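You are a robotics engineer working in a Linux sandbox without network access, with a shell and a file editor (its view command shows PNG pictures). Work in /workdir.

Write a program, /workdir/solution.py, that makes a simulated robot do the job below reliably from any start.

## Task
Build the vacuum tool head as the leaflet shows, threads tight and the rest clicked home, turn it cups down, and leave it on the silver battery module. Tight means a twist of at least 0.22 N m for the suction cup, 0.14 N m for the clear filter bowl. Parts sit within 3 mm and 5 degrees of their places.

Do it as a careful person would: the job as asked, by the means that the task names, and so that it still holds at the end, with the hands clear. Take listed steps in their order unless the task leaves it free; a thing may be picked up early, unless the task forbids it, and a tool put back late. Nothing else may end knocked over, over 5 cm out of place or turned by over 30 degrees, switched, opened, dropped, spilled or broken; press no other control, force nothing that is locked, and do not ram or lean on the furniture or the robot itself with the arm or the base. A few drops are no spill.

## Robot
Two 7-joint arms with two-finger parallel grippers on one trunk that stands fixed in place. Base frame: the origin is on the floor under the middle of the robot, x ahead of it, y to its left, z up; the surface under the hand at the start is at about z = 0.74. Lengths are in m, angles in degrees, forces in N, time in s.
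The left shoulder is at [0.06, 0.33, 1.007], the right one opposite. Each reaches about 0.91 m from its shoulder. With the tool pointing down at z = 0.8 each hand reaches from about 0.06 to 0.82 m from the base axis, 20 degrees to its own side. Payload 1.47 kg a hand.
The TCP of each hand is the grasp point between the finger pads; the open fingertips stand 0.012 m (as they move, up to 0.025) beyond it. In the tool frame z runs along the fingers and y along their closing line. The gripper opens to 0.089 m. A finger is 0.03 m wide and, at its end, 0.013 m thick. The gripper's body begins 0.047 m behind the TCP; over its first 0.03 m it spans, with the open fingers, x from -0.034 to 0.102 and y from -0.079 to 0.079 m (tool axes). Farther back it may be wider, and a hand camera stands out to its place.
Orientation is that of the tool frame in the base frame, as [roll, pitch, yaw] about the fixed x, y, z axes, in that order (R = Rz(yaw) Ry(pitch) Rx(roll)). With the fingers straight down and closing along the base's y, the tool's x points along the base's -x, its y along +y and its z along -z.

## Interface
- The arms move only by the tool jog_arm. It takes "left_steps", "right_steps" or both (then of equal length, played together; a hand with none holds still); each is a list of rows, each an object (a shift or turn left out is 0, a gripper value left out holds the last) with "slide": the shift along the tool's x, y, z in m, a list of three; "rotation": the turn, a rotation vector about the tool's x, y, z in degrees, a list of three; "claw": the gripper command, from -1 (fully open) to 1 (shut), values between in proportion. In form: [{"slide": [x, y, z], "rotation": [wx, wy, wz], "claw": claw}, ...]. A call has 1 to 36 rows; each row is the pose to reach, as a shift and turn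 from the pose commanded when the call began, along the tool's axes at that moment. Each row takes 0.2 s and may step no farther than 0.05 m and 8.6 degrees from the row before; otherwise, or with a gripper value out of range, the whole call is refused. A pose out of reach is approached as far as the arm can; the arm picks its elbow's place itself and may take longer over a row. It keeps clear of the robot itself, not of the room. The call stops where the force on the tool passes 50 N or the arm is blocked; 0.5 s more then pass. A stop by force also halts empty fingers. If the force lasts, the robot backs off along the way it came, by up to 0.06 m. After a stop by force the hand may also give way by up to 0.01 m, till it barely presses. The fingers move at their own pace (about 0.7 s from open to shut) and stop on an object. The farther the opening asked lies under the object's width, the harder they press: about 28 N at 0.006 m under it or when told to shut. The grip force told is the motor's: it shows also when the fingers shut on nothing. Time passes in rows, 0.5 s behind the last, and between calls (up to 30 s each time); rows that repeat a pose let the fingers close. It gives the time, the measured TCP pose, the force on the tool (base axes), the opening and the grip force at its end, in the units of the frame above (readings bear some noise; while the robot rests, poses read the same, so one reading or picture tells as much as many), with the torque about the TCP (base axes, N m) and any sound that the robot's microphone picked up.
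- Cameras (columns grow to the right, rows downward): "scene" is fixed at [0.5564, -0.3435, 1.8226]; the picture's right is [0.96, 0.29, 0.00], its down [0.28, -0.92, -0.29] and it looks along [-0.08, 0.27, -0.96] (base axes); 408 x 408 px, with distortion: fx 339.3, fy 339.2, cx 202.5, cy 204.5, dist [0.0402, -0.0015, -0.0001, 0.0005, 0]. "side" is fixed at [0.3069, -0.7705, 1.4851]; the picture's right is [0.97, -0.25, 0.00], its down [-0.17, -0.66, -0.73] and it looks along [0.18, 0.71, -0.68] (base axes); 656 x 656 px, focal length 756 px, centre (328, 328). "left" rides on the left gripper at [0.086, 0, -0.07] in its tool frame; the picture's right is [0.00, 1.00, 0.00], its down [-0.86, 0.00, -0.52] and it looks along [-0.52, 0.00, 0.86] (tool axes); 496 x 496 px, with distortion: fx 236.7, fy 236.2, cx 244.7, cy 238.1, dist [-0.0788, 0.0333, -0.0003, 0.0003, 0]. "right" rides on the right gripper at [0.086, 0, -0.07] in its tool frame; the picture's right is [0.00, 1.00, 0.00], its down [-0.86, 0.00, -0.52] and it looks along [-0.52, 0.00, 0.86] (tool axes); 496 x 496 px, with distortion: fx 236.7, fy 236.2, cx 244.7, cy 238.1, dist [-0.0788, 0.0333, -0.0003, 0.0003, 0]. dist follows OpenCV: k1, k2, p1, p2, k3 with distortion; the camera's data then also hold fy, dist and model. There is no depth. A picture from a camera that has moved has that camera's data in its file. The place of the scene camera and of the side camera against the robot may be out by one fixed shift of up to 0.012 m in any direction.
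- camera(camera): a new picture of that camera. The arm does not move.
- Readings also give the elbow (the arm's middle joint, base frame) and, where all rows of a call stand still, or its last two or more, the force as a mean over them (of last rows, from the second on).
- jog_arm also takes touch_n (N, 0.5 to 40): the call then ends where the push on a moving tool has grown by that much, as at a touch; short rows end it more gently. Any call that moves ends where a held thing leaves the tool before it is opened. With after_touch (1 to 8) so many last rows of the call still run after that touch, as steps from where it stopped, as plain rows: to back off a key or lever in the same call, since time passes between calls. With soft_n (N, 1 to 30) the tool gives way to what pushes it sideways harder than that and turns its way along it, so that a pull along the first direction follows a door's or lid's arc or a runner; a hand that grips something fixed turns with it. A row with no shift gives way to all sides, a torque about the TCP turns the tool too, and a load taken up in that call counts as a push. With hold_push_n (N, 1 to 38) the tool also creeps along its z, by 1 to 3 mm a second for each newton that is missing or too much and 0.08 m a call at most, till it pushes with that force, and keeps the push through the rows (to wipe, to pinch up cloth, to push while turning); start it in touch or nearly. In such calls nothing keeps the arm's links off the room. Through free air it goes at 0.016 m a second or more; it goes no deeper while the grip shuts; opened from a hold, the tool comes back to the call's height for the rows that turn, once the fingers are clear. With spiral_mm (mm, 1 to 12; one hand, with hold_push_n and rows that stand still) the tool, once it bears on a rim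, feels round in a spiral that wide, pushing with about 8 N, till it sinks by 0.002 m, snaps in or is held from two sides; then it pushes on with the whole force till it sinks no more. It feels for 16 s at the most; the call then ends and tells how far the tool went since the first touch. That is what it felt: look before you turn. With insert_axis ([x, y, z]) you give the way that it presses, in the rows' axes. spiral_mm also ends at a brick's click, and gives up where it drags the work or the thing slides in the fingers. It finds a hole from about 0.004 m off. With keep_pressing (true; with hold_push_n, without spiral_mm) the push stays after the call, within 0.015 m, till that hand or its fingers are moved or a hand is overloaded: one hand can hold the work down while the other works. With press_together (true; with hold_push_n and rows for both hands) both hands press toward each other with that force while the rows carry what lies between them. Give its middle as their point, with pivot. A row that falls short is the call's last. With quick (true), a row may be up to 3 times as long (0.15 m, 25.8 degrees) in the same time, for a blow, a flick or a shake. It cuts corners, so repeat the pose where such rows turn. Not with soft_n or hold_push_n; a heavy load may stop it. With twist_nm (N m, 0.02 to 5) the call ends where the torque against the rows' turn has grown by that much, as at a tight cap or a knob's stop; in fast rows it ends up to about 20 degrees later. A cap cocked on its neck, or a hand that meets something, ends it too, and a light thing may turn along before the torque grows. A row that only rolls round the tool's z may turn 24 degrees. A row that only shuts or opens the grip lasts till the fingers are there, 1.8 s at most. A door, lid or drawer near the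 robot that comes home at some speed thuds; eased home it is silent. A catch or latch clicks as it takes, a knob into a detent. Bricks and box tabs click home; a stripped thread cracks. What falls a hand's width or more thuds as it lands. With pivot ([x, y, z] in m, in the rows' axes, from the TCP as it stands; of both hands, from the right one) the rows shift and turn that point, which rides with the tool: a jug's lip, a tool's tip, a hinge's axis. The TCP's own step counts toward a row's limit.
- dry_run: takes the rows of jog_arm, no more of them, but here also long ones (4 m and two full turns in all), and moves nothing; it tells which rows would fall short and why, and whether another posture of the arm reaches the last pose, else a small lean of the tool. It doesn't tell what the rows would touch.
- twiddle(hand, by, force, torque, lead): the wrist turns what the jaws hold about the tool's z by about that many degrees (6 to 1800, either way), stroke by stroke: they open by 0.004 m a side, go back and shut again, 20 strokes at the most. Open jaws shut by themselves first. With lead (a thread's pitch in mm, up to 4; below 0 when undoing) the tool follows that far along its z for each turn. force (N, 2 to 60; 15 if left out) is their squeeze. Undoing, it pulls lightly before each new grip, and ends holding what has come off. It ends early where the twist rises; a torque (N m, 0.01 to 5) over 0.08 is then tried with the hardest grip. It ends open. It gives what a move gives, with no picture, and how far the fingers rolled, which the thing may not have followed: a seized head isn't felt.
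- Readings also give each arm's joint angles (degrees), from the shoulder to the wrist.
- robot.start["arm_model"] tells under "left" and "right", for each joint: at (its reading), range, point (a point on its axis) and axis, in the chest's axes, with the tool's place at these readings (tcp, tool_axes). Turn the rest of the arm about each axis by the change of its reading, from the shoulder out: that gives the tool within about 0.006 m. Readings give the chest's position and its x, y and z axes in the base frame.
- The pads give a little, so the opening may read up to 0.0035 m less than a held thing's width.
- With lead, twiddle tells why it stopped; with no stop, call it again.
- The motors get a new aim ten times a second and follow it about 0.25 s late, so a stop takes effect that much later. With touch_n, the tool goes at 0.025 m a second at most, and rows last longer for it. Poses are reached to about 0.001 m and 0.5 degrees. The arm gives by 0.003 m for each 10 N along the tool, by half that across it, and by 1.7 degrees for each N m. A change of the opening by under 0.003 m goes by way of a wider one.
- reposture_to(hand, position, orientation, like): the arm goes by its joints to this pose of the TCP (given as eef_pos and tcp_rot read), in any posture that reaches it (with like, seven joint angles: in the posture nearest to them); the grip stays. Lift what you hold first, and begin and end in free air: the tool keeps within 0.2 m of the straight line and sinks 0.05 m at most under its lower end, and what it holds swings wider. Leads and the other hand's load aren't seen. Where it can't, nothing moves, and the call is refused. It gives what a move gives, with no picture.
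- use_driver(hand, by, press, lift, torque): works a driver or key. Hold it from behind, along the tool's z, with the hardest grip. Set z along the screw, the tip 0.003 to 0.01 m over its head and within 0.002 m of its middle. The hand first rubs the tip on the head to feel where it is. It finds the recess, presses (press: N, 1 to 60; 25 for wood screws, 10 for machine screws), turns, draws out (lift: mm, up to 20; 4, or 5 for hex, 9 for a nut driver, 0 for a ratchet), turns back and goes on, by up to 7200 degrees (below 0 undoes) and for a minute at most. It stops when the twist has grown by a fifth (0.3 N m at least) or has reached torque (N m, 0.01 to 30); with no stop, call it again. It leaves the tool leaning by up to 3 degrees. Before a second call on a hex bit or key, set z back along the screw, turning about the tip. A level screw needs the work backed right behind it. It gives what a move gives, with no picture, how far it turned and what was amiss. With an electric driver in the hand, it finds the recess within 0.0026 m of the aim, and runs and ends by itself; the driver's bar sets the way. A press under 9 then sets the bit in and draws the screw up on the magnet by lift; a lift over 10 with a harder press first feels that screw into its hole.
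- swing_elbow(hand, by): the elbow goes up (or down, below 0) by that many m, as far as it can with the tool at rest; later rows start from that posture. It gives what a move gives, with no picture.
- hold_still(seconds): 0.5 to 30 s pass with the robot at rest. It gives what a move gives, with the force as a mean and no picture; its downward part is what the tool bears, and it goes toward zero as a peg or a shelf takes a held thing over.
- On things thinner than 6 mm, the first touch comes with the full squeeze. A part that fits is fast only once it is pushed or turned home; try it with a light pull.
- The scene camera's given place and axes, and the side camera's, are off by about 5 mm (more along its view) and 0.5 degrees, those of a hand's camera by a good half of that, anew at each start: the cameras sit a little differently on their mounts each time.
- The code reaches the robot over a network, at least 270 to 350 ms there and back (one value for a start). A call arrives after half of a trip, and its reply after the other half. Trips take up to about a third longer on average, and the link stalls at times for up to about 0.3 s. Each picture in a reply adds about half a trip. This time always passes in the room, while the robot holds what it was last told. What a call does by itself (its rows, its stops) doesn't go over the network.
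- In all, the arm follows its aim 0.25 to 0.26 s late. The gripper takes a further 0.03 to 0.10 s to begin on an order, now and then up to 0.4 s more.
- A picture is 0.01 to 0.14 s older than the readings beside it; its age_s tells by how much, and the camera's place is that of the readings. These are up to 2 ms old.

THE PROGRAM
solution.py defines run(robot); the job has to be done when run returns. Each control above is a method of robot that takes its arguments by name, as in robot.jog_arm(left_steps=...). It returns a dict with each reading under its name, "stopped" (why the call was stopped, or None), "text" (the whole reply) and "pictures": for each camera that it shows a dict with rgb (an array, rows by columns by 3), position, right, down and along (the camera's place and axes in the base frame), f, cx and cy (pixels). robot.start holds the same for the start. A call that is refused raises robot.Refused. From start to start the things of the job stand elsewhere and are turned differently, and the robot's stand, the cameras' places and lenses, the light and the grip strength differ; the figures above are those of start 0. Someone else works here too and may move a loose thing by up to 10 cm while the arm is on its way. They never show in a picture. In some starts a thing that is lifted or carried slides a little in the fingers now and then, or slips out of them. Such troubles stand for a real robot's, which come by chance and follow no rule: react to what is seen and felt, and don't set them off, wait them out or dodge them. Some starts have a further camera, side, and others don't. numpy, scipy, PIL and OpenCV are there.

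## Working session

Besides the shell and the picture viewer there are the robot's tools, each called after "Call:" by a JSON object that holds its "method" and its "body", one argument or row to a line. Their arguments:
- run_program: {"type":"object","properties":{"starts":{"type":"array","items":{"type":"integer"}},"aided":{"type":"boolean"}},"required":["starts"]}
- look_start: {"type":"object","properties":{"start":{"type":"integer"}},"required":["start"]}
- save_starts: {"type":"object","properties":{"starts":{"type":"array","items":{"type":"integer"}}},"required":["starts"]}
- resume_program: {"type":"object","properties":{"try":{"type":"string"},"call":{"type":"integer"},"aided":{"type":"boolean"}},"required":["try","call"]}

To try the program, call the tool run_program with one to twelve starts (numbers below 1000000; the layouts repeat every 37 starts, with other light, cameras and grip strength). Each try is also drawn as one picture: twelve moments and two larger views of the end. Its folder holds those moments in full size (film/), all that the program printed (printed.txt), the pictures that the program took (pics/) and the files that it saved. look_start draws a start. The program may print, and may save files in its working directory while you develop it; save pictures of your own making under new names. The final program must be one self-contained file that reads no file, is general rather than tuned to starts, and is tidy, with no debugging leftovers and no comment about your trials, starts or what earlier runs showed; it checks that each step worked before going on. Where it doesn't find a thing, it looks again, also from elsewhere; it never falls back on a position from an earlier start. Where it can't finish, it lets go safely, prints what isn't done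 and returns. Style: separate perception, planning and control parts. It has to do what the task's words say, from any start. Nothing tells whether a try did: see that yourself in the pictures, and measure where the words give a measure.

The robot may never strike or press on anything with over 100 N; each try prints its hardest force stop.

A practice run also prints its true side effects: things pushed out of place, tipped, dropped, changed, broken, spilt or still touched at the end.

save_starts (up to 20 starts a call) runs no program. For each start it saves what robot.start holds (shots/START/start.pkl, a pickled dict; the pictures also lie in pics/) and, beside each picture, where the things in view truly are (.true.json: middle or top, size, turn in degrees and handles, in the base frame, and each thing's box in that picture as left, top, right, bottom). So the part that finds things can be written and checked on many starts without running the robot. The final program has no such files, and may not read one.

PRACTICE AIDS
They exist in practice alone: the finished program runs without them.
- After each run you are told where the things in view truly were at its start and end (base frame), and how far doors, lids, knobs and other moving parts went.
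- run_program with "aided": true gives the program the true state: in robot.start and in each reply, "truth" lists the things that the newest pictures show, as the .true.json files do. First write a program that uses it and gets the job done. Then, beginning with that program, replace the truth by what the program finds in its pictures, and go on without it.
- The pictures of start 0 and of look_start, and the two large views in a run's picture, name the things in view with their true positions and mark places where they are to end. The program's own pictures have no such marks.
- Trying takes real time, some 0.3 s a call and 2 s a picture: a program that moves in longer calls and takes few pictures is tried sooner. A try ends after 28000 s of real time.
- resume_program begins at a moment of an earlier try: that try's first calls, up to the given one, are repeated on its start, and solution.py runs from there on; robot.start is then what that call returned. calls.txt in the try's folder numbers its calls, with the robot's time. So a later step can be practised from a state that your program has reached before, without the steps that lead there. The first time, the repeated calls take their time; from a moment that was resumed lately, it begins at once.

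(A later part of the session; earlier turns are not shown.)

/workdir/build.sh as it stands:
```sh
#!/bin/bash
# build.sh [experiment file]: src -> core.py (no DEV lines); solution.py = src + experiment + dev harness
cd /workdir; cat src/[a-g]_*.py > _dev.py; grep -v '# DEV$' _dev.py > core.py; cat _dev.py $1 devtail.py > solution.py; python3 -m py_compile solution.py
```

```bash
cd /workdir && ./build.sh e13_body.py
```

```text
(no output)
```

Call:
{"method": "run_program", "body": {
  "starts": [148,149,150,151,152,154,155,156,157,158,160,162],
  "aided": true
}}

```text
start 148: the program ran to its end; ended at 2601 s after 1015 calls; force stops 0; side effects: none; picture: runs/029_start148/film.png
truly, at the start (base frame, m): silver battery module top [0.56, -0.35, 0.837], turned -90.0 degrees; tool head frame middle [0.49, -0.02, 0.778], turned -90.0 degrees; red spacer middle [0.631, 0.162, 0.76], turned -143.0 degrees; red spacer middle [0.498, 0.241, 0.76], turned -104.0 degrees; red spacer middle [0.475, 0.125, 0.76], turned 179.0 degrees; red spacer middle [0.678, -0.097, 0.76], turned -131.0 degrees; white filter middle [0.623, -0.053, 0.752], turned 139.0 degrees; suction cup middle [0.437, 0.267, 0.758], turned -175.0 degrees; suction cup middle [0.579, 0.222, 0.758], turned -112.0 degrees; suction cup middle [0.67, 0.036, 0.758], turned -37.0 degrees; suction cup middle [0.469, 0.354, 0.758], turned -162.0 degrees; clear filter bowl middle [0.401, 0.088, 0.759], turned -24.0 degrees; yellow ejector middle [0.574, 0.307, 0.757], turned -49.0 degrees; black silencer middle [0.586, -0.153, 0.752], turned -110.0 degrees; orange tipped sensor middle [0.615, 0.114, 0.758], turned -66.0 degrees; orange tipped sensor middle [0.399, -0.004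, 0.758], turned 128.0 degrees
truly, at the end (base frame, m): silver battery module top [0.56, -0.35, 0.837], turned -90.0 degrees; tool head frame middle [0.559, -0.348, 0.902], turned -90.0 degrees; red spacer middle [0.592, -0.266, 0.893], turned -18.0 degrees; red spacer middle [0.593, -0.43, 0.893], turned -7.0 degrees; red spacer middle [0.524, -0.266, 0.893], turned -27.0 degrees; red spacer middle [0.525, -0.431, 0.893], turned -25.0 degrees; white filter middle [0.559, -0.323, 0.892], turned 16.0 degrees; suction cup middle [0.525, -0.43, 0.855], turned -92.0 degrees; suction cup middle [0.525, -0.266, 0.855], turned 176.0 degrees; suction cup middle [0.593, -0.43, 0.855], turned 122.0 degrees; suction cup middle [0.593, -0.266, 0.855], turned -111.0 degrees; clear filter bowl middle [0.559, -0.322, 0.894], turned 29.0 degrees; yellow ejector middle [0.559, -0.384, 0.895], turned -132.0 degrees; black silencer middle [0.559, -0.384, 0.874], turned -24.0 degrees; orange tipped sensor middle [0.522, -0.357, 0.895], turned -128.0 degrees; orange tipped sensor middle [0.596, -0.357, 0.895], turned 89.0 degrees
Trying again, as the left hand did not get there: it fell short.
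The head is built and stands on the module.
cpu 557

start 149: the program ran to its end; ended at 2657 s after 1042 calls; force stops 0; side effects: none; picture: runs/029_start149/film.png
truly, at the start (base frame, m): silver battery module top [0.56, -0.3, 0.837], turned -90.0 degrees; tool head frame middle [0.473, -0.018, 0.778], turned -93.0 degrees; red spacer middle [0.537, 0.36, 0.76], turned 23.0 degrees; red spacer middle [0.798, 0.248, 0.76], turned -50.0 degrees; red spacer middle [0.45, 0.122, 0.76], turned -67.0 degrees; red spacer middle [0.585, 0.345, 0.76], turned 25.0 degrees; white filter middle [0.512, 0.139, 0.752], turned -66.0 degrees; suction cup middle [0.466, 0.286, 0.758], turned 87.0 degrees; suction cup middle [0.541, 0.422, 0.758], turned 122.0 degrees; suction cup middle [0.655, -0.021, 0.758], turned 98.0 degrees; suction cup middle [0.642, 0.273, 0.758], turned 12.0 degrees; clear filter bowl middle [0.449, 0.224, 0.759], turned -47.0 degrees; yellow ejector middle [0.735, 0.266, 0.757], turned -70.0 degrees; black silencer middle [0.571, -0.066, 0.752], turned -12.0 degrees; orange tipped sensor middle [0.826, 0.292, 0.758], turned 45.0 degrees; orange tipped sensor middle [0.617, 0.211, 0.758], turned -55.0 degrees
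truly, at the end (base frame, m): silver battery module top [0.56, -0.3, 0.837], turned -90.0 degrees; tool head frame middle [0.559, -0.299, 0.902], turned -90.0 degrees; red spacer middle [0.593, -0.382, 0.893], turned 157.0 degrees; red spacer middle [0.525, -0.382, 0.893], turned -108.0 degrees; red spacer middle [0.594, -0.217, 0.893], turned -171.0 degrees; red spacer middle [0.525, -0.217, 0.893], turned 174.0 degrees; white filter middle [0.559, -0.274, 0.892], turned -132.0 degrees; suction cup middle [0.526, -0.217, 0.855], turned -8.0 degrees; suction cup middle [0.525, -0.381, 0.855], turned -30.0 degrees; suction cup middle [0.594, -0.218, 0.855], turned -47.0 degrees; suction cup middle [0.593, -0.382, 0.855], turned 67.0 degrees; clear filter bowl middle [0.559, -0.273, 0.894], turned 92.0 degrees; yellow ejector middle [0.559, -0.335, 0.895], turned -115.0 degrees; black silencer middle [0.559, -0.335, 0.874], turned -176.0 degrees; orange tipped sensor middle [0.522, -0.308, 0.895], turned 139.0 degrees; orange tipped sensor middle [0.596, -0.309, 0.895], turned -96.0 degrees
The head is built and stands on the module.
cpu 582

start 150: the program ran to its end; ended at 2524 s after 990 calls; force stops 0; side effects: none; picture: runs/029_start150/film.png
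truly, at the start (base frame, m): silver battery module top [0.51, -0.25, 0.837], turned -90.0 degrees; tool head frame middle [0.387, 0.023, 0.778], turned -92.0 degrees; red spacer middle [0.565, 0.133, 0.76], turned -139.0 degrees; red spacer middle [0.39, 0.445, 0.76], turned 61.0 degrees; red spacer middle [0.532, 0.296, 0.76], turned -21.0 degrees; red spacer middle [0.614, 0.158, 0.76], turned -161.0 degrees; white filter middle [0.493, 0.224, 0.752], turned 22.0 degrees; suction cup middle [0.388, 0.174, 0.758], turned -100.0 degrees; suction cup middle [0.488, 0.016, 0.758], turned -104.0 degrees; suction cup middle [0.415, 0.333, 0.758], turned 118.0 degrees; suction cup middle [0.62, 0.103, 0.758], turned 14.0 degrees; clear filter bowl middle [0.586, -0.065, 0.759], turned 62.0 degrees; yellow ejector middle [0.45, 0.243, 0.757], turned -153.0 degrees; black silencer middle [0.467, 0.154, 0.752], turned -158.0 degrees; orange tipped sensor middle [0.707, 0.346, 0.758], turned -66.0 degrees; orange tipped sensor middle [0.557, 0.067, 0.758], turned -146.0 degrees
truly, at the end (base frame, m): silver battery module top [0.51, -0.25, 0.837], turned -90.0 degrees; tool head frame middle [0.51, -0.25, 0.902], turned 90.0 degrees; red spacer middle [0.476, -0.333, 0.893], turned 153.0 degrees; red spacer middle [0.545, -0.333, 0.893], turned 47.0 degrees; red spacer middle [0.477, -0.168, 0.893], turned 175.0 degrees; white filter middle [0.51, -0.276, 0.892], turned -3.0 degrees; suction cup middle [0.545, -0.168, 0.855], turned 111.0 degrees; suction cup middle [0.476, -0.332, 0.855], turned -28.0 degrees; suction cup middle [0.544, -0.332, 0.855], turned 136.0 degrees; suction cup middle [0.477, -0.168, 0.855], turned -121.0 degrees; clear filter bowl middle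 [0.51, -0.276, 0.894], turned -82.0 degrees; yellow ejector middle [0.511, -0.214, 0.895], turned 135.0 degrees; black silencer middle [0.511, -0.214, 0.874], turned -141.0 degrees; orange tipped sensor middle [0.547, -0.241, 0.895], turned 76.0 degrees; orange tipped sensor middle [0.473, -0.241, 0.895], turned 164.0 degrees; silver battery module middle [0.51, -0.25, 0.794], turned -90.0 degrees
The head is built and stands on the module.
cpu 574

start 151: the program ran to its end; ended at 8620 s after 2857 calls; force stops 0; side effects: none; picture: runs/029_start151/film.png
truly, at the start (base frame, m): silver battery module top [0.61, -0.3, 0.837], turned -90.0 degrees; tool head frame middle [0.528, 0.001, 0.778], turned -97.0 degrees; red spacer middle [0.634, 0.195, 0.76], turned -26.0 degrees; red spacer middle [0.585, 0.236, 0.76], turned -173.0 degrees; red spacer middle [0.516, 0.259, 0.76], turned -106.0 degrees; red spacer middle [0.536, 0.211, 0.76], turned -30.0 degrees; white filter middle [0.461, 0.358, 0.752], turned -116.0 degrees; suction cup middle [0.492, 0.151, 0.758], turned -93.0 degrees; suction cup middle [0.676, 0.281, 0.758], turned -143.0 degrees; suction cup middle [0.699, -0.045, 0.758], turned -34.0 degrees; suction cup middle [0.633, 0.119, 0.758], turned 23.0 degrees; clear filter bowl middle [0.744, 0.051, 0.759], turned 6.0 degrees; yellow ejector middle [0.431, 0.022, 0.757], turned -57.0 degrees; black silencer middle [0.584, 0.186, 0.752], turned -44.0 degrees; orange tipped sensor middle [0.764, 0.155, 0.758], turned -177.0 degrees; orange tipped sensor middle [0.679, -0.109, 0.758], turned -87.0 degrees
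truly, at the end (base frame, m): silver battery module top [0.61, -0.3, 0.837], turned -90.0 degrees; tool head frame middle [0.625, 0.151, 0.805], turned -108.0 degrees; red spacer middle [0.683, 0.218, 0.796], turned -164.0 degrees; red spacer middle [0.632, 0.063, 0.796], turned -39.0 degrees; red spacer middle [0.567, 0.084, 0.796], turned -68.0 degrees; red spacer middle [0.619, 0.239, 0.796], turned -178.0 degrees; white filter middle [0.633, 0.175, 0.795], turned -40.0 degrees; suction cup middle [0.632, 0.063, 0.758], turned -114.0 degrees; suction cup middle [0.618, 0.24, 0.758], turned -171.0 degrees; suction cup middle [0.568, 0.084, 0.758], turned 37.0 degrees; suction cup middle [0.683, 0.219, 0.758], turned 10.0 degrees; clear filter bowl middle [0.633, 0.176, 0.797], turned 14.0 degrees; yellow ejector middle [0.614, 0.117, 0.798], turned -180.0 degrees; black silencer middle [0.614, 0.117, 0.777], turned -168.0 degrees; orange tipped sensor middle [0.587, 0.154, 0.798], turned -28.0 degrees; orange tipped sensor middle [0.658, 0.131, 0.798], turned -36.0 degrees
Not done: stand the head on the module.
cpu 3187

start 152: the program ran to its end; ended at 2196 s after 901 calls; force stops 0; side effects: th frame on the floor; th cup0 on the floor; th cup1 on the floor; th cup2 on the floor; th cup3 on the floor; th silencer on the floor; picture: runs/029_start152/film.png
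truly, at the start (base frame, m): silver battery module top [0.51, -0.25, 0.837], turned -90.0 degrees; tool head frame middle [0.404, 0.043, 0.778], turned -84.0 degrees; red spacer middle [0.572, 0.397, 0.76], turned 152.0 degrees; red spacer middle [0.384, 0.176, 0.76], turned 84.0 degrees; red spacer middle [0.373, 0.329, 0.76], turned -130.0 degrees; red spacer middle [0.637, 0.156, 0.76], turned 17.0 degrees; white filter middle [0.478, 0.34, 0.752], turned -6.0 degrees; suction cup middle [0.609, 0.32, 0.758], turned 173.0 degrees; suction cup middle [0.461, 0.211, 0.758], turned -30.0 degrees; suction cup middle [0.538, 0.019, 0.758], turned 67.0 degrees; suction cup middle [0.655, 0.011, 0.758], turned -83.0 degrees; clear filter bowl middle [0.427, 0.346, 0.759], turned 110.0 degrees; yellow ejector middle [0.713, 0.061, 0.757], turned 118.0 degrees; black silencer middle [0.712, 0.205, 0.752], turned -68.0 degrees; orange tipped sensor middle [0.377, 0.224, 0.758], turned -158.0 degrees; orange tipped sensor middle [0.536, 0.081, 0.758], turned 109.0 degrees
truly, at the end (base frame, m): silver battery module top [0.51, -0.25, 0.837], turned -90.0 degrees; tool head frame middle [0.284, 0.449, 0.065], turned 57.0 degrees; red spacer middle [0.358, 0.499, 0.056], turned -129.0 degrees; red spacer middle [0.268, 0.361, 0.056], turned -148.0 degrees; red spacer middle [0.301, 0.536, 0.056], turned 173.0 degrees; red spacer middle [0.211, 0.398, 0.056], turned -25.0 degrees; white filter middle [0.27, 0.428, 0.055], turned 14.0 degrees; suction cup middle [0.358, 0.5, 0.018], turned 72.0 degrees; suction cup middle [0.268, 0.362, 0.018], turned -116.0 degrees; suction cup middle [0.211, 0.399, 0.018], turned 135.0 degrees; suction cup middle [0.301, 0.537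, 0.018], turned -52.0 degrees; clear filter bowl middle [0.27, 0.427, 0.057], turned 102.0 degrees; yellow ejector middle [0.304, 0.48, 0.058], turned 166.0 degrees; black silencer middle [0.304, 0.48, 0.037], turned 74.0 degrees; orange tipped sensor middle [0.32, 0.437, 0.058], turned 91.0 degrees; orange tipped sensor middle [0.258, 0.477, 0.058], turned -139.0 degrees
Trying again, as the thread of the clear filter bowl has not caught.
Trying again, as the head is not to be seen.
Trying again, as the head is not to be seen.
Trying again, as the head is not to be seen.
Trying again, as the head is not to be seen.
Trying again, as the head is not to be seen.
Giving up, as the head is not to be seen.
Not done: stand the head on the module.
cpu 480

start 154: the program ran to its end; ended at 8690 s after 2846 calls; force stops 0; side effects: none; picture: runs/029_start154/film.png
truly, at the start (base frame, m): silver battery module top [0.56, -0.2, 0.837], turned -90.0 degrees; tool head frame middle [0.567, 0.117, 0.778], turned -139.0 degrees; red spacer middle [0.706, 0.468, 0.76], turned 120.0 degrees; red spacer middle [0.78, 0.398, 0.76], turned 35.0 degrees; red spacer middle [0.516, 0.304, 0.76], turned 160.0 degrees; red spacer middle [0.395, 0.415, 0.76], turned 153.0 degrees; white filter middle [0.769, 0.058, 0.752], turned 12.0 degrees; suction cup middle [0.52, 0.38, 0.758], turned 124.0 degrees; suction cup middle [0.435, 0.344, 0.758], turned 112.0 degrees; suction cup middle [0.561, 0.529, 0.758], turned -7.0 degrees; suction cup middle [0.598, 0.403, 0.758], turned 124.0 degrees; clear filter bowl middle [0.448, 0.438, 0.759], turned -175.0 degrees; yellow ejector middle [0.729, 0.071, 0.757], turned 10.0 degrees; black silencer middle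 [0.556, 0.311, 0.752], turned 10.0 degrees; orange tipped sensor middle [0.703, -0.019, 0.758], turned -43.0 degrees; orange tipped sensor middle [0.767, 0.222, 0.758], turned 111.0 degrees
truly, at the end (base frame, m): silver battery module top [0.56, -0.2, 0.837], turned -90.0 degrees; tool head frame middle [0.55, 0.175, 0.805], turned 72.0 degrees; red spacer middle [0.543, 0.263, 0.796], turned -146.0 degrees; red spacer middle [0.608, 0.243, 0.796], turned -48.0 degrees; red spacer middle [0.557, 0.087, 0.796], turned 146.0 degrees; white filter middle [0.542, 0.15, 0.795], turned -78.0 degrees; suction cup middle [0.558, 0.086, 0.758], turned 58.0 degrees; suction cup middle [0.493, 0.107, 0.758], turned 64.0 degrees; suction cup middle [0.607, 0.243, 0.758], turned -143.0 degrees; suction cup middle [0.542, 0.263, 0.758], turned 95.0 degrees; clear filter bowl middle [0.542, 0.15, 0.797], turned -13.0 degrees; yellow ejector middle [0.561, 0.209, 0.798], turned -45.0 degrees; black silencer middle [0.561, 0.209, 0.777], turned -53.0 degrees; orange tipped sensor middle [0.517, 0.195, 0.798], turned -11.0 degrees; orange tipped sensor middle [0.588, 0.172, 0.798], turned 178.0 degrees; silver battery module middle [0.56, -0.2, 0.794], turned -90.0 degrees
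Not done: stand the head on the module.
cpu 3195

start 155: the program ran to its end; ended at 2616 s after 1021 calls; force stops 0; side effects: none; picture: runs/029_start155/film.png
truly, at the start (base frame, m): silver battery module top [0.46, -0.3, 0.837], turned -90.0 degrees; tool head frame middle [0.434, 0.048, 0.778], turned -83.0 degrees; red spacer middle [0.424, 0.231, 0.76], turned 17.0 degrees; red spacer middle [0.544, 0.417, 0.76], turned 78.0 degrees; red spacer middle [0.515, 0.181, 0.76], turned -91.0 degrees; red spacer middle [0.561, -0.044, 0.76], turned -4.0 degrees; white filter middle [0.689, -0.119, 0.752], turned -31.0 degrees; suction cup middle [0.556, 0.088, 0.758], turned -76.0 degrees; suction cup middle [0.461, 0.379, 0.758], turned 78.0 degrees; suction cup middle [0.336, 0.314, 0.758], turned 132.0 degrees; suction cup middle [0.486, 0.244, 0.758], turned -14.0 degrees; clear filter bowl middle [0.631, 0.197, 0.759], turned -28.0 degrees; yellow ejector middle [0.406, 0.282, 0.757], turned -48.0 degrees; black silencer middle [0.489, -0.095, 0.752], turned 137.0 degrees; orange tipped sensor middle [0.419, 0.182, 0.758], turned 161.0 degrees; orange tipped sensor middle [0.321, 0.099, 0.758], turned 113.0 degrees
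truly, at the end (base frame, m): tool head frame middle [0.46, -0.299, 0.902], turned 90.0 degrees; red spacer middle [0.494, -0.381, 0.893], turned -2.0 degrees; red spacer middle [0.495, -0.217, 0.893], turned -24.0 degrees; red spacer middle [0.427, -0.217, 0.893], turned 145.0 degrees; red spacer middle [0.426, -0.381, 0.893], turned 4.0 degrees; white filter middle [0.46, -0.326, 0.892], turned 54.0 degrees; suction cup middle [0.426, -0.381, 0.855], turned -42.0 degrees; suction cup middle [0.427, -0.217, 0.855], turned -153.0 degrees; suction cup middle [0.495, -0.217, 0.855], turned -153.0 degrees; suction cup middle [0.494, -0.381, 0.855], turned -101.0 degrees; clear filter bowl middle [0.46, -0.325, 0.894], turned -95.0 degrees; yellow ejector middle [0.461, -0.263, 0.895], turned 16.0 degrees; orange tipped sensor middle [0.497, -0.29, 0.895], turned 158.0 degrees; orange tipped sensor middle [0.423, -0.29, 0.895], turned -108.0 degrees; silver battery module middle [0.46, -0.3, 0.794], turned -90.0 degrees
Trying again, as the left hand shut to 0 mm instead of 40.
Trying again, as the right hand did not get there: stopped in row 10 (right hand): the held thing left the tool; the commanded pose is now the measured one.
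The head is built and stands on the module.
cpu 593

start 156: the program ran to its end; ended at 2719 s after 1055 calls; force stops 0; side effects: none; picture: runs/029_start156/film.png
truly, at the start (base frame, m): silver battery module top [0.51, -0.2, 0.837], turned -90.0 degrees; tool head frame middle [0.453, 0.155, 0.778], turned 95.0 degrees; red spacer middle [0.562, 0.115, 0.76], turned -32.0 degrees; red spacer middle [0.621, 0.423, 0.76], turned 111.0 degrees; red spacer middle [0.438, -0.007, 0.76], turned -97.0 degrees; red spacer middle [0.422, 0.291, 0.76], turned 70.0 degrees; white filter middle [0.549, 0.221, 0.752], turned 134.0 degrees; suction cup middle [0.729, 0.096, 0.758], turned -167.0 degrees; suction cup middle [0.498, 0.351, 0.758], turned -8.0 degrees; suction cup middle [0.613, 0.34, 0.758], turned 129.0 degrees; suction cup middle [0.466, 0.442, 0.758], turned -111.0 degrees; clear filter bowl middle [0.649, 0.239, 0.759], turned -61.0 degrees; yellow ejector middle [0.365, 0.027, 0.757], turned 114.0 degrees; black silencer middle [0.604, 0.187, 0.752], turned 18.0 degrees; orange tipped sensor middle [0.59, 0.022, 0.758], turned -64.0 degrees; orange tipped sensor middle [0.702, 0.031, 0.758], turned 1.0 degrees
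truly, at the end (base frame, m): silver battery module top [0.51, -0.2, 0.837], turned -90.0 degrees; tool head frame middle [0.511, -0.199, 0.902], turned -90.0 degrees; red spacer middle [0.545, -0.117, 0.893], turned 45.0 degrees; red spacer middle [0.477, -0.282, 0.893], turned -80.0 degrees; red spacer middle [0.546, -0.281, 0.893], turned -177.0 degrees; red spacer middle [0.477, -0.118, 0.893], turned -84.0 degrees; white filter middle [0.51, -0.173, 0.892], turned -170.0 degrees; suction cup middle [0.477, -0.281, 0.855], turned 41.0 degrees; suction cup middle [0.545, -0.117, 0.855], turned -87.0 degrees; suction cup middle [0.477, -0.117, 0.855], turned 141.0 degrees; suction cup middle [0.545, -0.281, 0.855], turned 13.0 degrees; clear filter bowl middle [0.511, -0.173, 0.894], turned -73.0 degrees; yellow ejector middle [0.511, -0.235, 0.895], turned -136.0 degrees; black silencer middle [0.511, -0.235, 0.874], turned -8.0 degrees; orange tipped sensor middle [0.548, -0.208, 0.895], turned 70.0 degrees; orange tipped sensor middle [0.474, -0.208, 0.895], turned -15.0 degrees
The head is built and stands on the module.
cpu 655

start 157: the program ran to its end; ended at 2644 s after 1036 calls; force stops 0; side effects: none; picture: runs/029_start157/film.png
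truly, at the start (base frame, m): silver battery module top [0.61, -0.4, 0.837], turned -90.0 degrees; tool head frame middle [0.55, -0.101, 0.778], turned 71.0 degrees; red spacer middle [0.439, 0.079, 0.76], turned -166.0 degrees; red spacer middle [0.526, 0.151, 0.76], turned -53.0 degrees; red spacer middle [0.5, 0.097, 0.76], turned -100.0 degrees; red spacer middle [0.761, -0.063, 0.76], turned 18.0 degrees; white filter middle [0.625, 0.148, 0.752], turned 144.0 degrees; suction cup middle [0.674, 0.064, 0.758], turned 133.0 degrees; suction cup middle [0.724, 0.202, 0.758], turned -25.0 degrees; suction cup middle [0.746, -0.227, 0.758], turned -78.0 degrees; suction cup middle [0.631, 0.25, 0.758], turned -41.0 degrees; clear filter bowl middle [0.697, -0.087, 0.759], turned 94.0 degrees; yellow ejector middle [0.779, 0.0, 0.757], turned -77.0 degrees; black silencer middle [0.828, 0.072, 0.752], turned -160.0 degrees; orange tipped sensor middle [0.658, -0.003, 0.758], turned 154.0 degrees; orange tipped sensor middle [0.689, -0.194, 0.758], turned 56.0 degrees
truly, at the end (base frame, m): silver battery module top [0.61, -0.4, 0.837], turned -90.0 degrees; tool head frame middle [0.61, -0.402, 0.902], turned -90.0 degrees; red spacer middle [0.577, -0.319, 0.893], turned 172.0 degrees; red spacer middle [0.644, -0.484, 0.893], turned 50.0 degrees; red spacer middle [0.645, -0.319, 0.893], turned 107.0 degrees; red spacer middle [0.576, -0.484, 0.893], turned -73.0 degrees; white filter middle [0.61, -0.375, 0.892], turned -117.0 degrees; suction cup middle [0.644, -0.484, 0.855], turned 82.0 degrees; suction cup middle [0.576, -0.484, 0.855], turned -109.0 degrees; suction cup middle [0.644, -0.32, 0.855], turned -83.0 degrees; suction cup middle [0.576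, -0.32, 0.855], turned -58.0 degrees; clear filter bowl middle [0.61, -0.376, 0.894], turned 87.0 degrees; yellow ejector middle [0.61, -0.438, 0.895], turned 112.0 degrees; black silencer middle [0.61, -0.438, 0.874], turned 149.0 degrees; orange tipped sensor middle [0.647, -0.411, 0.895], turned -130.0 degrees; orange tipped sensor middle [0.573, -0.411, 0.895], turned -63.0 degrees
The head is built and stands on the module.
cpu 551

start 158: the program ran to its end; ended at 2369 s after 964 calls; force stops 0; side effects: none; picture: runs/029_start158/film.png
truly, at the start (base frame, m): silver battery module top [0.46, -0.35, 0.837], turned -90.0 degrees; tool head frame middle [0.353, -0.09, 0.778], turned 100.0 degrees; red spacer middle [0.561, 0.103, 0.76], turned -137.0 degrees; red spacer middle [0.678, 0.212, 0.76], turned 137.0 degrees; red spacer middle [0.368, 0.116, 0.76], turned 81.0 degrees; red spacer middle [0.568, -0.032, 0.76], turned 92.0 degrees; white filter middle [0.554, 0.228, 0.752], turned 128.0 degrees; suction cup middle [0.42, 0.179, 0.758], turned -12.0 degrees; suction cup middle [0.625, 0.039, 0.758], turned -137.0 degrees; suction cup middle [0.634, -0.045, 0.758], turned -22.0 degrees; suction cup middle [0.459, 0.333, 0.758], turned 81.0 degrees; clear filter bowl middle [0.316, 0.068, 0.759], turned -67.0 degrees; yellow ejector middle [0.574, 0.166, 0.757], turned -150.0 degrees; black silencer middle [0.49, 0.087, 0.752], turned -27.0 degrees; orange tipped sensor middle [0.613, 0.134, 0.758], turned 177.0 degrees; orange tipped sensor middle [0.59, -0.255, 0.758], turned -112.0 degrees
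truly, at the end (base frame, m): silver battery module top [0.46, -0.35, 0.837], turned -90.0 degrees; tool head frame middle [0.46, -0.35, 0.902], turned -90.0 degrees; red spacer middle [0.494, -0.431, 0.893], turned 141.0 degrees; red spacer middle [0.426, -0.431, 0.893], turned -85.0 degrees; red spacer middle [0.493, -0.267, 0.893], turned -93.0 degrees; red spacer middle [0.425, -0.268, 0.893], turned -83.0 degrees; white filter middle [0.459, -0.324, 0.892], turned -40.0 degrees; suction cup middle [0.493, -0.268, 0.855], turned 59.0 degrees; suction cup middle [0.494, -0.432, 0.855], turned 47.0 degrees; suction cup middle [0.425, -0.268, 0.855], turned -70.0 degrees; suction cup middle [0.426, -0.432, 0.855], turned -143.0 degrees; clear filter bowl middle [0.46, -0.324, 0.894], turned -70.0 degrees; yellow ejector middle [0.46, -0.386, 0.895], turned 135.0 degrees; black silencer middle [0.46, -0.386, 0.874], turned 60.0 degrees; orange tipped sensor middle [0.497, -0.359, 0.895], turned -136.0 degrees; orange tipped sensor middle [0.423, -0.359, 0.895], turned 85.0 degrees
The head is built and stands on the module.
cpu 458

start 160: the program ran to its end; ended at 2793 s after 1087 calls; force stops 0; side effects: none; picture: runs/029_start160/film.png
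truly, at the start (base frame, m): silver battery module top [0.56, -0.25, 0.837], turned -90.0 degrees; tool head frame middle [0.469, 0.034, 0.778], turned -88.0 degrees; red spacer middle [0.462, 0.328, 0.76], turned 27.0 degrees; red spacer middle [0.583, 0.085, 0.76], turned -133.0 degrees; red spacer middle [0.426, 0.399, 0.76], turned 70.0 degrees; red spacer middle [0.526, 0.212, 0.76], turned -116.0 degrees; white filter middle [0.788, 0.263, 0.752], turned -26.0 degrees; suction cup middle [0.621, 0.256, 0.758], turned 113.0 degrees; suction cup middle [0.388, 0.183, 0.758], turned 158.0 degrees; suction cup middle [0.645, 0.151, 0.758], turned -4.0 degrees; suction cup middle [0.715, 0.211, 0.758], turned 81.0 degrees; clear filter bowl middle [0.516, 0.3, 0.759], turned 53.0 degrees; yellow ejector middle [0.731, -0.081, 0.757], turned 19.0 degrees; black silencer middle [0.553, 0.127, 0.752], turned 74.0 degrees; orange tipped sensor middle [0.577, -0.047, 0.758], turned -78.0 degrees; orange tipped sensor middle [0.577, 0.016, 0.758], turned -132.0 degrees
truly, at the end (base frame, m): silver battery module top [0.56, -0.25, 0.837], turned -90.0 degrees; tool head frame middle [0.56, -0.248, 0.902], turned 90.0 degrees; red spacer middle [0.527, -0.166, 0.893], turned 48.0 degrees; red spacer middle [0.526, -0.33, 0.893], turned 139.0 degrees; red spacer middle [0.595, -0.165, 0.893], turned -18.0 degrees; red spacer middle [0.594, -0.33, 0.893], turned 131.0 degrees; white filter middle [0.56, -0.274, 0.892], turned 40.0 degrees; suction cup middle [0.526, -0.166, 0.855], turned 149.0 degrees; suction cup middle [0.594, -0.33, 0.855], turned 100.0 degrees; suction cup middle [0.526, -0.33, 0.855], turned -109.0 degrees; suction cup middle [0.594, -0.166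, 0.855], turned -158.0 degrees; clear filter bowl middle [0.56, -0.274, 0.894], turned -179.0 degrees; yellow ejector middle [0.56, -0.212, 0.895], turned -52.0 degrees; black silencer middle [0.56, -0.212, 0.874], turned -35.0 degrees; orange tipped sensor middle [0.597, -0.239, 0.895], turned 157.0 degrees; orange tipped sensor middle [0.523, -0.239, 0.895], turned 142.0 degrees
Trying again, as the right hand did not get there: stopped in row 8 (right hand): the held thing left the tool; the commanded pose is now the measured one.
The head is built and stands on the module.
cpu 639

start 162: the program ran to its end; ended at 8495 s after 2864 calls; force stops 0; side effects: none; picture: runs/029_start162/film.png
truly, at the start (base frame, m): silver battery module top [0.56, -0.35, 0.837], turned -90.0 degrees; tool head frame middle [0.466, -0.076, 0.778], turned 102.0 degrees; red spacer middle [0.479, 0.368, 0.76], turned 28.0 degrees; red spacer middle [0.579, 0.202, 0.76], turned -148.0 degrees; red spacer middle [0.437, 0.203, 0.76], turned 7.0 degrees; red spacer middle [0.75, 0.299, 0.76], turned 123.0 degrees; white filter middle [0.571, -0.114, 0.752], turned 65.0 degrees; suction cup middle [0.707, -0.138, 0.758], turned -136.0 degrees; suction cup middle [0.488, 0.18, 0.758], turned 92.0 degrees; suction cup middle [0.73, 0.238, 0.758], turned -64.0 degrees; suction cup middle [0.673, 0.002, 0.758], turned 161.0 degrees; clear filter bowl middle [0.474, 0.067, 0.759], turned -174.0 degrees; yellow ejector middle [0.744, 0.06, 0.757], turned -25.0 degrees; black silencer middle [0.565, -0.075, 0.752], turned -20.0 degrees; orange tipped sensor middle [0.696, 0.058, 0.758], turned 146.0 degrees; orange tipped sensor middle [0.416, 0.073, 0.758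], turned 67.0 degrees
truly, at the end (base frame, m): silver battery module top [0.56, -0.35, 0.837], turned -90.0 degrees; tool head frame middle [0.576, 0.126, 0.805], turned -111.0 degrees; red spacer middle [0.577, 0.038, 0.796], turned 30.0 degrees; red spacer middle [0.574, 0.215, 0.796], turned 169.0 degrees; red spacer middle [0.638, 0.191, 0.796], turned 11.0 degrees; red spacer middle [0.514, 0.063, 0.796], turned -107.0 degrees; white filter middle [0.585, 0.15, 0.795], turned -35.0 degrees; suction cup middle [0.578, 0.037, 0.758], turned -30.0 degrees; suction cup middle [0.637, 0.19, 0.758], turned 150.0 degrees; suction cup middle [0.514, 0.062, 0.758], turned -17.0 degrees; suction cup middle [0.574, 0.215, 0.758], turned 70.0 degrees; clear filter bowl middle [0.585, 0.15, 0.797], turned 55.0 degrees; yellow ejector middle [0.563, 0.093, 0.798], turned 56.0 degrees; black silencer middle [0.563, 0.093, 0.777], turned 0.0 degrees; orange tipped sensor middle [0.538, 0.131, 0.798], turned 175.0 degrees; orange tipped sensor middle [0.607, 0.104, 0.798], turned -50.0 degrees
Trying again, as the yellow ejector is not where it was.
Not done: stand the head on the module.
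cpu 3175
```

```bash
cd /workdir && cp core8.py solution.py; cat > t_hd.py <<'E'
import sys,re,glob
run=int(sys.argv[1]); lim=int(sys.argv[2]); 
for d in sorted(glob.glob('runs/%03d_start*'%run)):
    if sys.argv[3:] and d.split('start')[-1] not in sys.argv[3:]: continue
    out=[]; sup=''
    for l in open(d+'/trace.txt'):
        l=l.strip()
        if not l.startswith('#'): continue
        l=l[2:]; nums=[float(x) for x in re.findall(r'-?\d+\.?\d*(?:e-?\d+)?',l)]
        if l.startswith('DROP'): out.append('\n  D '+re.sub(r'\[.*\] ','',l[5:]))
        elif l.startswith('find head'): sup=l.split()[2]
        elif l.startswith('TRUE ['):
            import numpy as np
            out.append('[%.0f %.0f %.0f z%.0f xz%.2f s%s e%.0f/%.0f%s]'%(*nums[:3],np.degrees(np.arccos(np.clip(nums[8],-1,1))),nums[5],sup,nums[9],nums[10],' OFF' if 'OFF' in l else ''))
        elif l.startswith('PICK HEAD'): out.append('P'+l.split()[2][0]+l.split()[3])
        elif l.startswith('WRONG'): out.append('WRONG')
        elif l.startswith('SETBACK') and out: out.append('SB('+l[8:48]+')')
    print(d[-3:],' '.join(out[:lim]))
E
python t_hd.py 29 34
```

```text
148 
  D right turn tilt 63 [544 104 843 z180 xz-0.00 s0.79 e1/0] Pr0 
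  D tilted tilt 51 [569 123 843 z180 xz-0.00 s0.78 e0/0] Pr0 
  D tilted tilt 52 [495 108 843 z180 xz-0.00 s0.72 e1/0] Pr0 
  D tilted tilt 25 [571 91 843 z180 xz-0.00 s0.76 e0/0] Pr0 
  D edge 79 tilt 0 [568 -87 883 z150 xz-0.48 s0.79 e1/0] Pr0 
  D edge 54 tilt 0 [583 -108 883 z144 xz-0.59 s0.76 e0/0] Pl0 [575 -49 843 z180 xz-0.00 s0.74 e1/0] Pr0
149 
  D edge -23 tilt 0 [572 137 740 z0 xz0.00 s0.83 e1/0] 
  D left turn tilt 40 [577 90 740 z0 xz0.00 s0.87 e1/0] 
  D right turn tilt 30 [540 108 843 z180 xz-0.00 s0.72 e1/1] Pr0 
  D tilted tilt 40 [497 128 843 z180 xz-0.00 s0.77 e1/0] Pr0 
  D tilted tilt 33 [555 112 843 z180 xz-0.00 s0.76 e1/1] Pr0 
  D edge 65 tilt 0 [561 -48 882 z145 xz-0.57 s0.69 e0/0] Pl0 [575 -0 843 z180 xz-0.00 s0.78 e1/0] Pr0
150 
  D left carry tilt 0 [418 53 740 z0 xz-0.00 s0.89 e1/0] 
  D edge 63 tilt 0 [487 6 882 z146 xz-0.56 s0.67 e1/0] Pl0 [498 99 843 z180 xz-0.00 s0.79 e1/0] Pr0 
  D tilted tilt 20 [494 97 843 z180 xz-0.00 s0.77 e1/0] Pr0 
  D tilted tilt 32 [447 101 843 z180 xz-0.00 s0.80 e1/0] Pr0 
  D edge 90 tilt 0 [470 20 882 z152 xz-0.44 s0.77 e1/0] Pr0 
  D tilted tilt 37 [511 114 843 z180 xz-0.00 s0.81 e1/0] Pr0
151 
  D left turn tilt 81 [554 266 740 z0 xz0.00 s0.88 e1/0] 
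  D right turn tilt 22 [578 101 843 z180 xz-0.00 s0.83 e1/0] Pr0 
  D edge 82 tilt 0 [578 -30 880 z149 xz-0.51 s0.75 e2/0] Pl0 [600 24 843 z180 xz-0.00 s0.83 e1/0] Pr0 
  D tilted tilt 51 [615 138 843 z180 xz-0.00 s0.82 e1/0] Pl0 [625 150 843 z180 xz-0.00 s0.87 e1/0] Pl0 [625 150 843 z180 xz-0.00 s0.83 e1/0] Pl0 [626 151 843 z180 xz-0.00 s0.85 e1/0] Pl0 [626 151 843 z180 xz-0.00 s0.84 e1/0] Pl0 [625 150 843 z180 xz-0.00 s0.85 e1/0] Pl0 [626 151 843 z180 xz-0.00 s0.83 e1/0] Pl0 [625 151 843 z180 xz-0.00 s0.85 e1/0] Pl0 [626 150 843 z180 xz-0.00 s0.81 e1/0] Pl0 [626 151 843 z180 xz-0.00 s0.85 e1/0] Pl0 [626 151 843 z180 xz-0.00 s0.81 e1/0] Pl0 [626 151 843 z180 xz-0.00 s0.85 e1/0]
152 
  D left turn tilt 77 SB(the head is not to be seen) SB(the head is not to be seen) SB(the head is not to be seen) SB(the head is not to be seen) SB(the head is not to be seen) SB(the head is not to be seen)
154 
  D right turn tilt 48 [538 133 843 z180 xz-0.00 s0.75 e0/0] Pr0 
  D tilted tilt 59 [565 97 843 z180 xz-0.00 s0.78 e1/0] Pr0 
  D tilted tilt 59 [514 85 843 z180 xz-0.00 s0.78 e1/0] Pr0 
  D tilted tilt 54 [469 127 843 z180 xz-0.00 s0.80 e0/0] Pr0 
  D edge 103 tilt 0 [492 78 881 z153 xz-0.40 s0.77 e1/0] Pl0 [526 150 843 z180 xz-0.00 s0.82 e0/0] Pr0 
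  D edge 63 tilt 0 [546 56 883 z145 xz-0.58 s0.70 e0/180] WRONG Pl0 [550 174 843 z180 xz-0.00 s0.84 e0/0] Pl0 [551 175 843 z180 xz-0.00 s0.77 e1/0] Pl0 [551 174 843 z180 xz-0.00 s0.84 e0/0] Pl0 [550 174 843 z180 xz-0.00 s0.76 e0/0] Pl0 [551 176 843 z180 xz-0.00 s0.83 e0/0] Pl0 [552 175 843 z180 xz-0.00 s0.76 e1/0] Pl0 [551 175 843 z180 xz-0.00 s0.84 e0/0]
155 
  D left turn tilt 46 [383 117 740 z0 xz0.00 s0.90 e1/0] 
  D left turn tilt 41 [362 93 740 z0 xz0.00 s0.87 e1/0] 
  D left turn tilt 45 [364 77 740 z0 xz0.00 s0.88 e1/0] 
  D right turn tilt 30 [439 115 843 z180 xz-0.00 s0.77 e1/0] Pr0 
  D edge 54 tilt 0 [465 -55 883 z145 xz-0.57 s0.76 e1/0] Pr0 
  D tilted tilt 41 [462 132 843 z180 xz-0.00 s0.83 e2/0] Pr0 SB(the right hand did not get there: stoppe) [461 131 843 z180 xz-0.00 s0.83 e1/0] Pr0
156 
  D edge 93 tilt 0 [471 77 877 z154 xz0.44 s0.74 e1/0] Pl0 [501 151 843 z180 xz-0.00 s0.78 e1/0] Pr0 
  D tilted tilt 57 [517 108 843 z180 xz-0.00 s0.75 e1/0] Pr0 
  D edge -32 tilt 0 [491 221 740 z0 xz-0.00 s0.84 e1/0] 
  D left turn tilt 29 [532 53 746 z0 xz-0.09 s0.85 e1/0] Pr1 [525 126 740 z0 xz0.00 s0.86 e1/0] 
  D tilted tilt 32 [445 111 843 z180 xz-0.00 s0.79 e1/0] Pr0 
  D tilted tilt 55 [524 121 843 z180 xz-0.00 s0.80 e1/0] Pr0
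157 
  D left turn tilt 21 [582 -58 740 z0 xz0.00 s0.89 e1/0] 
  D left turn tilt 72 [596 167 740 z0 xz0.00 s0.87 e1/0] 
  D left turn tilt 77 [643 15 740 z0 xz0.00 s0.85 e1/0] 
  D left turn tilt 32 [540 -106 740 z0 xz0.00 s0.88 e1/0] 
  D edge -1 tilt 0 [602 -213 883 z144 xz0.59 s0.79 e1/0] Pr0 
  D edge 0 tilt 1 [605 -214 883 z144 xz0.59 s0.83 e1/0] Pr0
158 
  D right turn tilt 28 [433 113 843 z180 xz-0.00 s0.80 e1/0] Pr0 
  D tilted tilt 32 [411 110 843 z180 xz-0.00 s0.74 e0/0] Pr0 
  D edge 38 tilt 0 [432 -123 883 z144 xz0.59 s0.83 e0/180] WRONG Pr0 
  D tilted tilt 42 [487 121 843 z180 xz-0.00 s0.77 e1/0] Pr0 
  D tilted tilt 37 [414 121 843 z180 xz-0.00 s0.80 e1/180] WRONG Pr0 
  D tilted tilt 43 [492 128 843 z180 xz-0.00 s0.79 e1/0] Pr0
160 
  D right turn tilt 77 [516 104 843 z180 xz-0.00 s0.76 e0/0] Pr0 
  D tilted tilt 53 [541 137 843 z180 xz-0.00 s0.81 e0/0] Pr0 
  D edge 46 tilt 0 [548 -17 883 z144 xz-0.59 s0.71 e0/0] Pl0 [551 101 843 z180 xz-0.00 s0.85 e0/0] Pr0 
  D tilted tilt 29 [557 107 843 z180 xz-0.00 s0.81 e0/0] Pr0 
  D tilted tilt 38 [497 105 843 z180 xz-0.00 s0.79 e0/0] Pr0 SB(the right hand did not get there: stoppe) [498 105 843 z180 xz-0.00 s0.83 e0/0] Pr0 
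  D edge -5 tilt 0 [506 192 740 z0 xz0.00 s0.89 e0/0]
162 
  D left turn tilt 67 [515 341 787 z87 xz0.00 s0.77 e1/0] Pl2 [551 374 740 z0 xz0.00 s0.85 e1/0] 
  D right turn tilt 71 [531 83 843 z180 xz-0.00 s0.76 e1/0] Pr0 
  D tilted tilt 54 [579 123 843 z180 xz-0.00 s0.81 e1/0] Pl0 [576 126 843 z180 xz-0.00 s0.79 e2/1] Pl0 [576 126 843 z180 xz-0.00 s0.78 e2/0] Pl0 [576 126 843 z180 xz-0.00 s0.81 e1/0] Pl0 [575 125 843 z180 xz-0.00 s0.79 e2/0] Pl0 [575 125 843 z180 xz-0.00 s0.82 e1/0] Pl0 [576 125 843 z180 xz-0.00 s0.77 e2/0] Pl0 [577 125 843 z180 xz-0.00 s0.80 e1/0] Pl0 [575 126 843 z180 xz-0.00 s0.81 e2/0] Pl0 [576 124 843 z180 xz-0.00 s0.81 e1/0] Pl0 [576 126 843 z180 xz-0.00 s0.81 e1/0] Pl0 [576 125 843 z180 xz-0.00 s0.81 e1/0] Pl0 [575 126 843 z180 xz0.00 s0.78 e2/0] Pl0
```

```bash
cd /workdir
ls -la runs/029_start155/ | head -12; grep -n -B12 -A3 'SETBACK' runs/029_start148/trace.txt | cut -c1-200 | head -24; grep -n -B16 'SETBACK the thread' runs/029_start152/trace.txt | cut -c1-200
```

```text
total 132796
drwxr-xr-x   4 agent agent      4096 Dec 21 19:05 .
drwxr-xr-x 138 agent agent      4096 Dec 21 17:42 ..
-rw-r--r--   1 agent agent     20793 Jan  1  1970 calls.txt
drwxr-xr-x   2 agent agent      4096 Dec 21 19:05 film
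-rw-r--r--   1 agent agent   1127857 Jan  1  1970 film.png
-rw-r--r--   1 agent agent 134508643 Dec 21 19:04 log.pkl
drwxr-xr-x   2 agent agent     12288 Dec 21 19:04 pics
-rw-r--r--   1 agent agent       268 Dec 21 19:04 printed.txt
-rw-r--r--   1 agent agent    125271 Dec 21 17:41 solution.py
-rw-r--r--   1 agent agent    151819 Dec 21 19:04 trace.txt
639-476 l jog_arm tighten_held>screw_down>set_opening  t=1079 p[528.8  62.4 845. ] r[179.8, -0.2, 106.7] F[ 0.1  0.3 -0.1] T[-0.01, -0.01, 0.03] o52.5 g0  
640-477 r jog_arm tighten>tighten_held>set_opening  t=1080 p[443.9 -97.1 847. ] r[179.8, -25.3, 31.7] F[-0.  -0.2 -0. ] T[0.06, 0.03, -0.01] o55.8 g0  
641-478 l jog_arm tighten_held>rise>move  t=1082 p[530.4  62.1 911.1] r[179.7, -0.1, 106.8] F[-0.2  0.8 -0.8] T[-0.02, -0.02, 0.02] o52.5 g0  
642-479 r jog_arm tighten_held>rise>move  t=1084 p[442.2 -98.1 911.1] r[179.8, -25.3, 31.7] F[ 0.1 -0.7 -0.5] T[-0.02, 0.0, 0.0] o55.8 g0  
643-480 l camera tighten>confirm>look 
644-   # frame [ 0.21  0.33 -0.34] 0.77 899
645-   # sits suction cup [ 0.56  0.06 65.69] [67] 0.77 221
646-481 r jog_arm choose>park>travel  t=1091 p[ 329.8 -476.7 1049.1] r[180.0, -0.1, -29.8] F[-0.2  0.1  0.2] T[-0.01, 0.05, -0.03] o55.8 g0  
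647-   # TIGHTEN suction cup (82, -34) right (np.int64(30), np.int64(-150)) [451.3   75.14 836.93] -33.09311156147203 [ 0.69 -0.45 -0.57] -2.7750000000000004
648-482 l jog_arm tighten_held>close_on>travel  t=1096 p[478.8  71.5 909.1] r[-180.0, -35.4, 17.1] F[ 0.1 -0.4 -0.9] T[-0.01, 0.0, -0.03] o56.6 g0  
649-483 l jog_arm tighten_held>close_on>travel  t=1099 p[450.3  72.5 910.4] r[179.9, -54.7, -32.1] F[0.1 0.5 0. ] T[-0.01, 0.01, -0.01] o56.6 g0  
650-484 l jog_arm close_on>travel>move {'touch_n': 6} t=1100 p[450.4  72.5 910.5] r[179.9, -54.7, -32.1] F[-0.2 -0.9 -1. ] T[-0.02, 0.0, 0.01] o56.6 g0 left hand out of reach, approached as far as the
651:   # SETBACK the left hand did not get there: it fell short
652-   # frame [0.488, -0.017, 0.778] y-95.0 t0 [0.74, 0.816]
653-485 l jog_arm park>unwind>move  t=1104 p[ 459.5  457.5 1023.7] r[179.4, -55.1, 18.0] F[-0.5  0.3  0. ] T[0.01, 0.01, -0.02] o56.6 g0  
654-486 l jog_arm park>unwind>move  t=1106 p[ 455.9  552.8 1048.1] r[179.8, -54.6, 30.5] F[ 0.4 -0.2 -0.1] T[-0.03, -0.05, -0.02] o56.6 g0  
97-67 r hold_still start_thread>is_fast>push {'seconds': 0.8} t=165 p[ 331.7 -478.3 1049.6] r[179.7, -0.3, -29.9] F[ 0.1  0.2 -0. ] T[-0.01, 0.02, -0.01] o88.8 g0  
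98-   # pull 0.0 at 1.6
99-68 l jog_arm start_thread>is_fast>move  t=166 p[402.6  67.7 816.2] r[179.9, -0.1, -37.5] F[-0.9 -0.6  0.4] T[0.0, 0.01, 0.02] o31.0 g23  
100-69 r hold_still start_thread>is_fast>push {'seconds': 0.8} t=167 p[ 331.7 -478.3 1049.6] r[179.7, -0.3, -29.9] F[-0.3  0.  -0.1] T[-0.01, 0.0, 0.04] o88.8 g0  
101-   # pull -0.1 at 3.5
102-70 l jog_arm start_thread>is_fast>move  t=168 p[402.2  67.7 813.1] r[179.9, -0.1, -37.5] F[ 0.7 -0.2 -0.2] T[0.01, 0.0, 0.02] o31.0 g23  
103-71 l jog_arm fit_part>start_thread>roll {'hold_push_n': 3} t=172 p[403.3  67.8 812. ] r[-179.9, -0.2, 172.3] F[-0.8  1.8  3.1] T[0.07, 0.04, 0.05] o31.0 g23  
104-   # arc (np.int64(150), np.int64(-150)) stroke 150 height 32.9
105-72 r hold_still start_thread>is_fast>push {'seconds': 0.8} t=173 p[ 331.7 -478.2 1049.6] r[179.7, -0.3, -29.9] F[-0.2  0.  -0.1] T[-0.02, -0.01, -0.02] o88.8 g0  
106-73 l jog_arm start_thread>is_fast>move  t=174 p[402.2  67.2 813.8] r[-179.8, -0.2, 172.4] F[0.4 0.  0.1] T[0.01, 0.02, -0.02] o31.0 g23  
107-74 r hold_still start_thread>is_fast>push {'seconds': 0.8} t=176 p[ 331.7 -478.3 1049.6] r[179.7, -0.3, -29.9] F[0.  0.2 0.1] T[0.0, -0.03, 0.0] o88.8 g0  
108-   # pull 0.2 at 1.6
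109-75 l jog_arm start_thread>is_fast>move  t=177 p[403.2  68.1 816.4] r[-179.8, -0.2, 172.5] F[-0.2 -0.4 -0.4] T[0.01, -0.02, 0.01] o31.0 g23  
110-76 r hold_still start_thread>is_fast>push {'seconds': 0.8} t=179 p[ 331.7 -478.3 1049.6] r[179.7, -0.3, -29.9] F[-0.3 -0.2  0.2] T[-0.01, 0.0, 0.01] o88.8 g0  
111-   # pull -0.0 at 3.5
112-77 l jog_arm start_thread>is_fast>move  t=180 p[402.   67.2 813.1] r[-179.8, -0.2, 172.5] F[-0.3  0.4 -0.3] T[-0.01, 0.01, -0.05] o31.0 g23  
113:   # SETBACK the thread of the clear filter bowl has not caught
```

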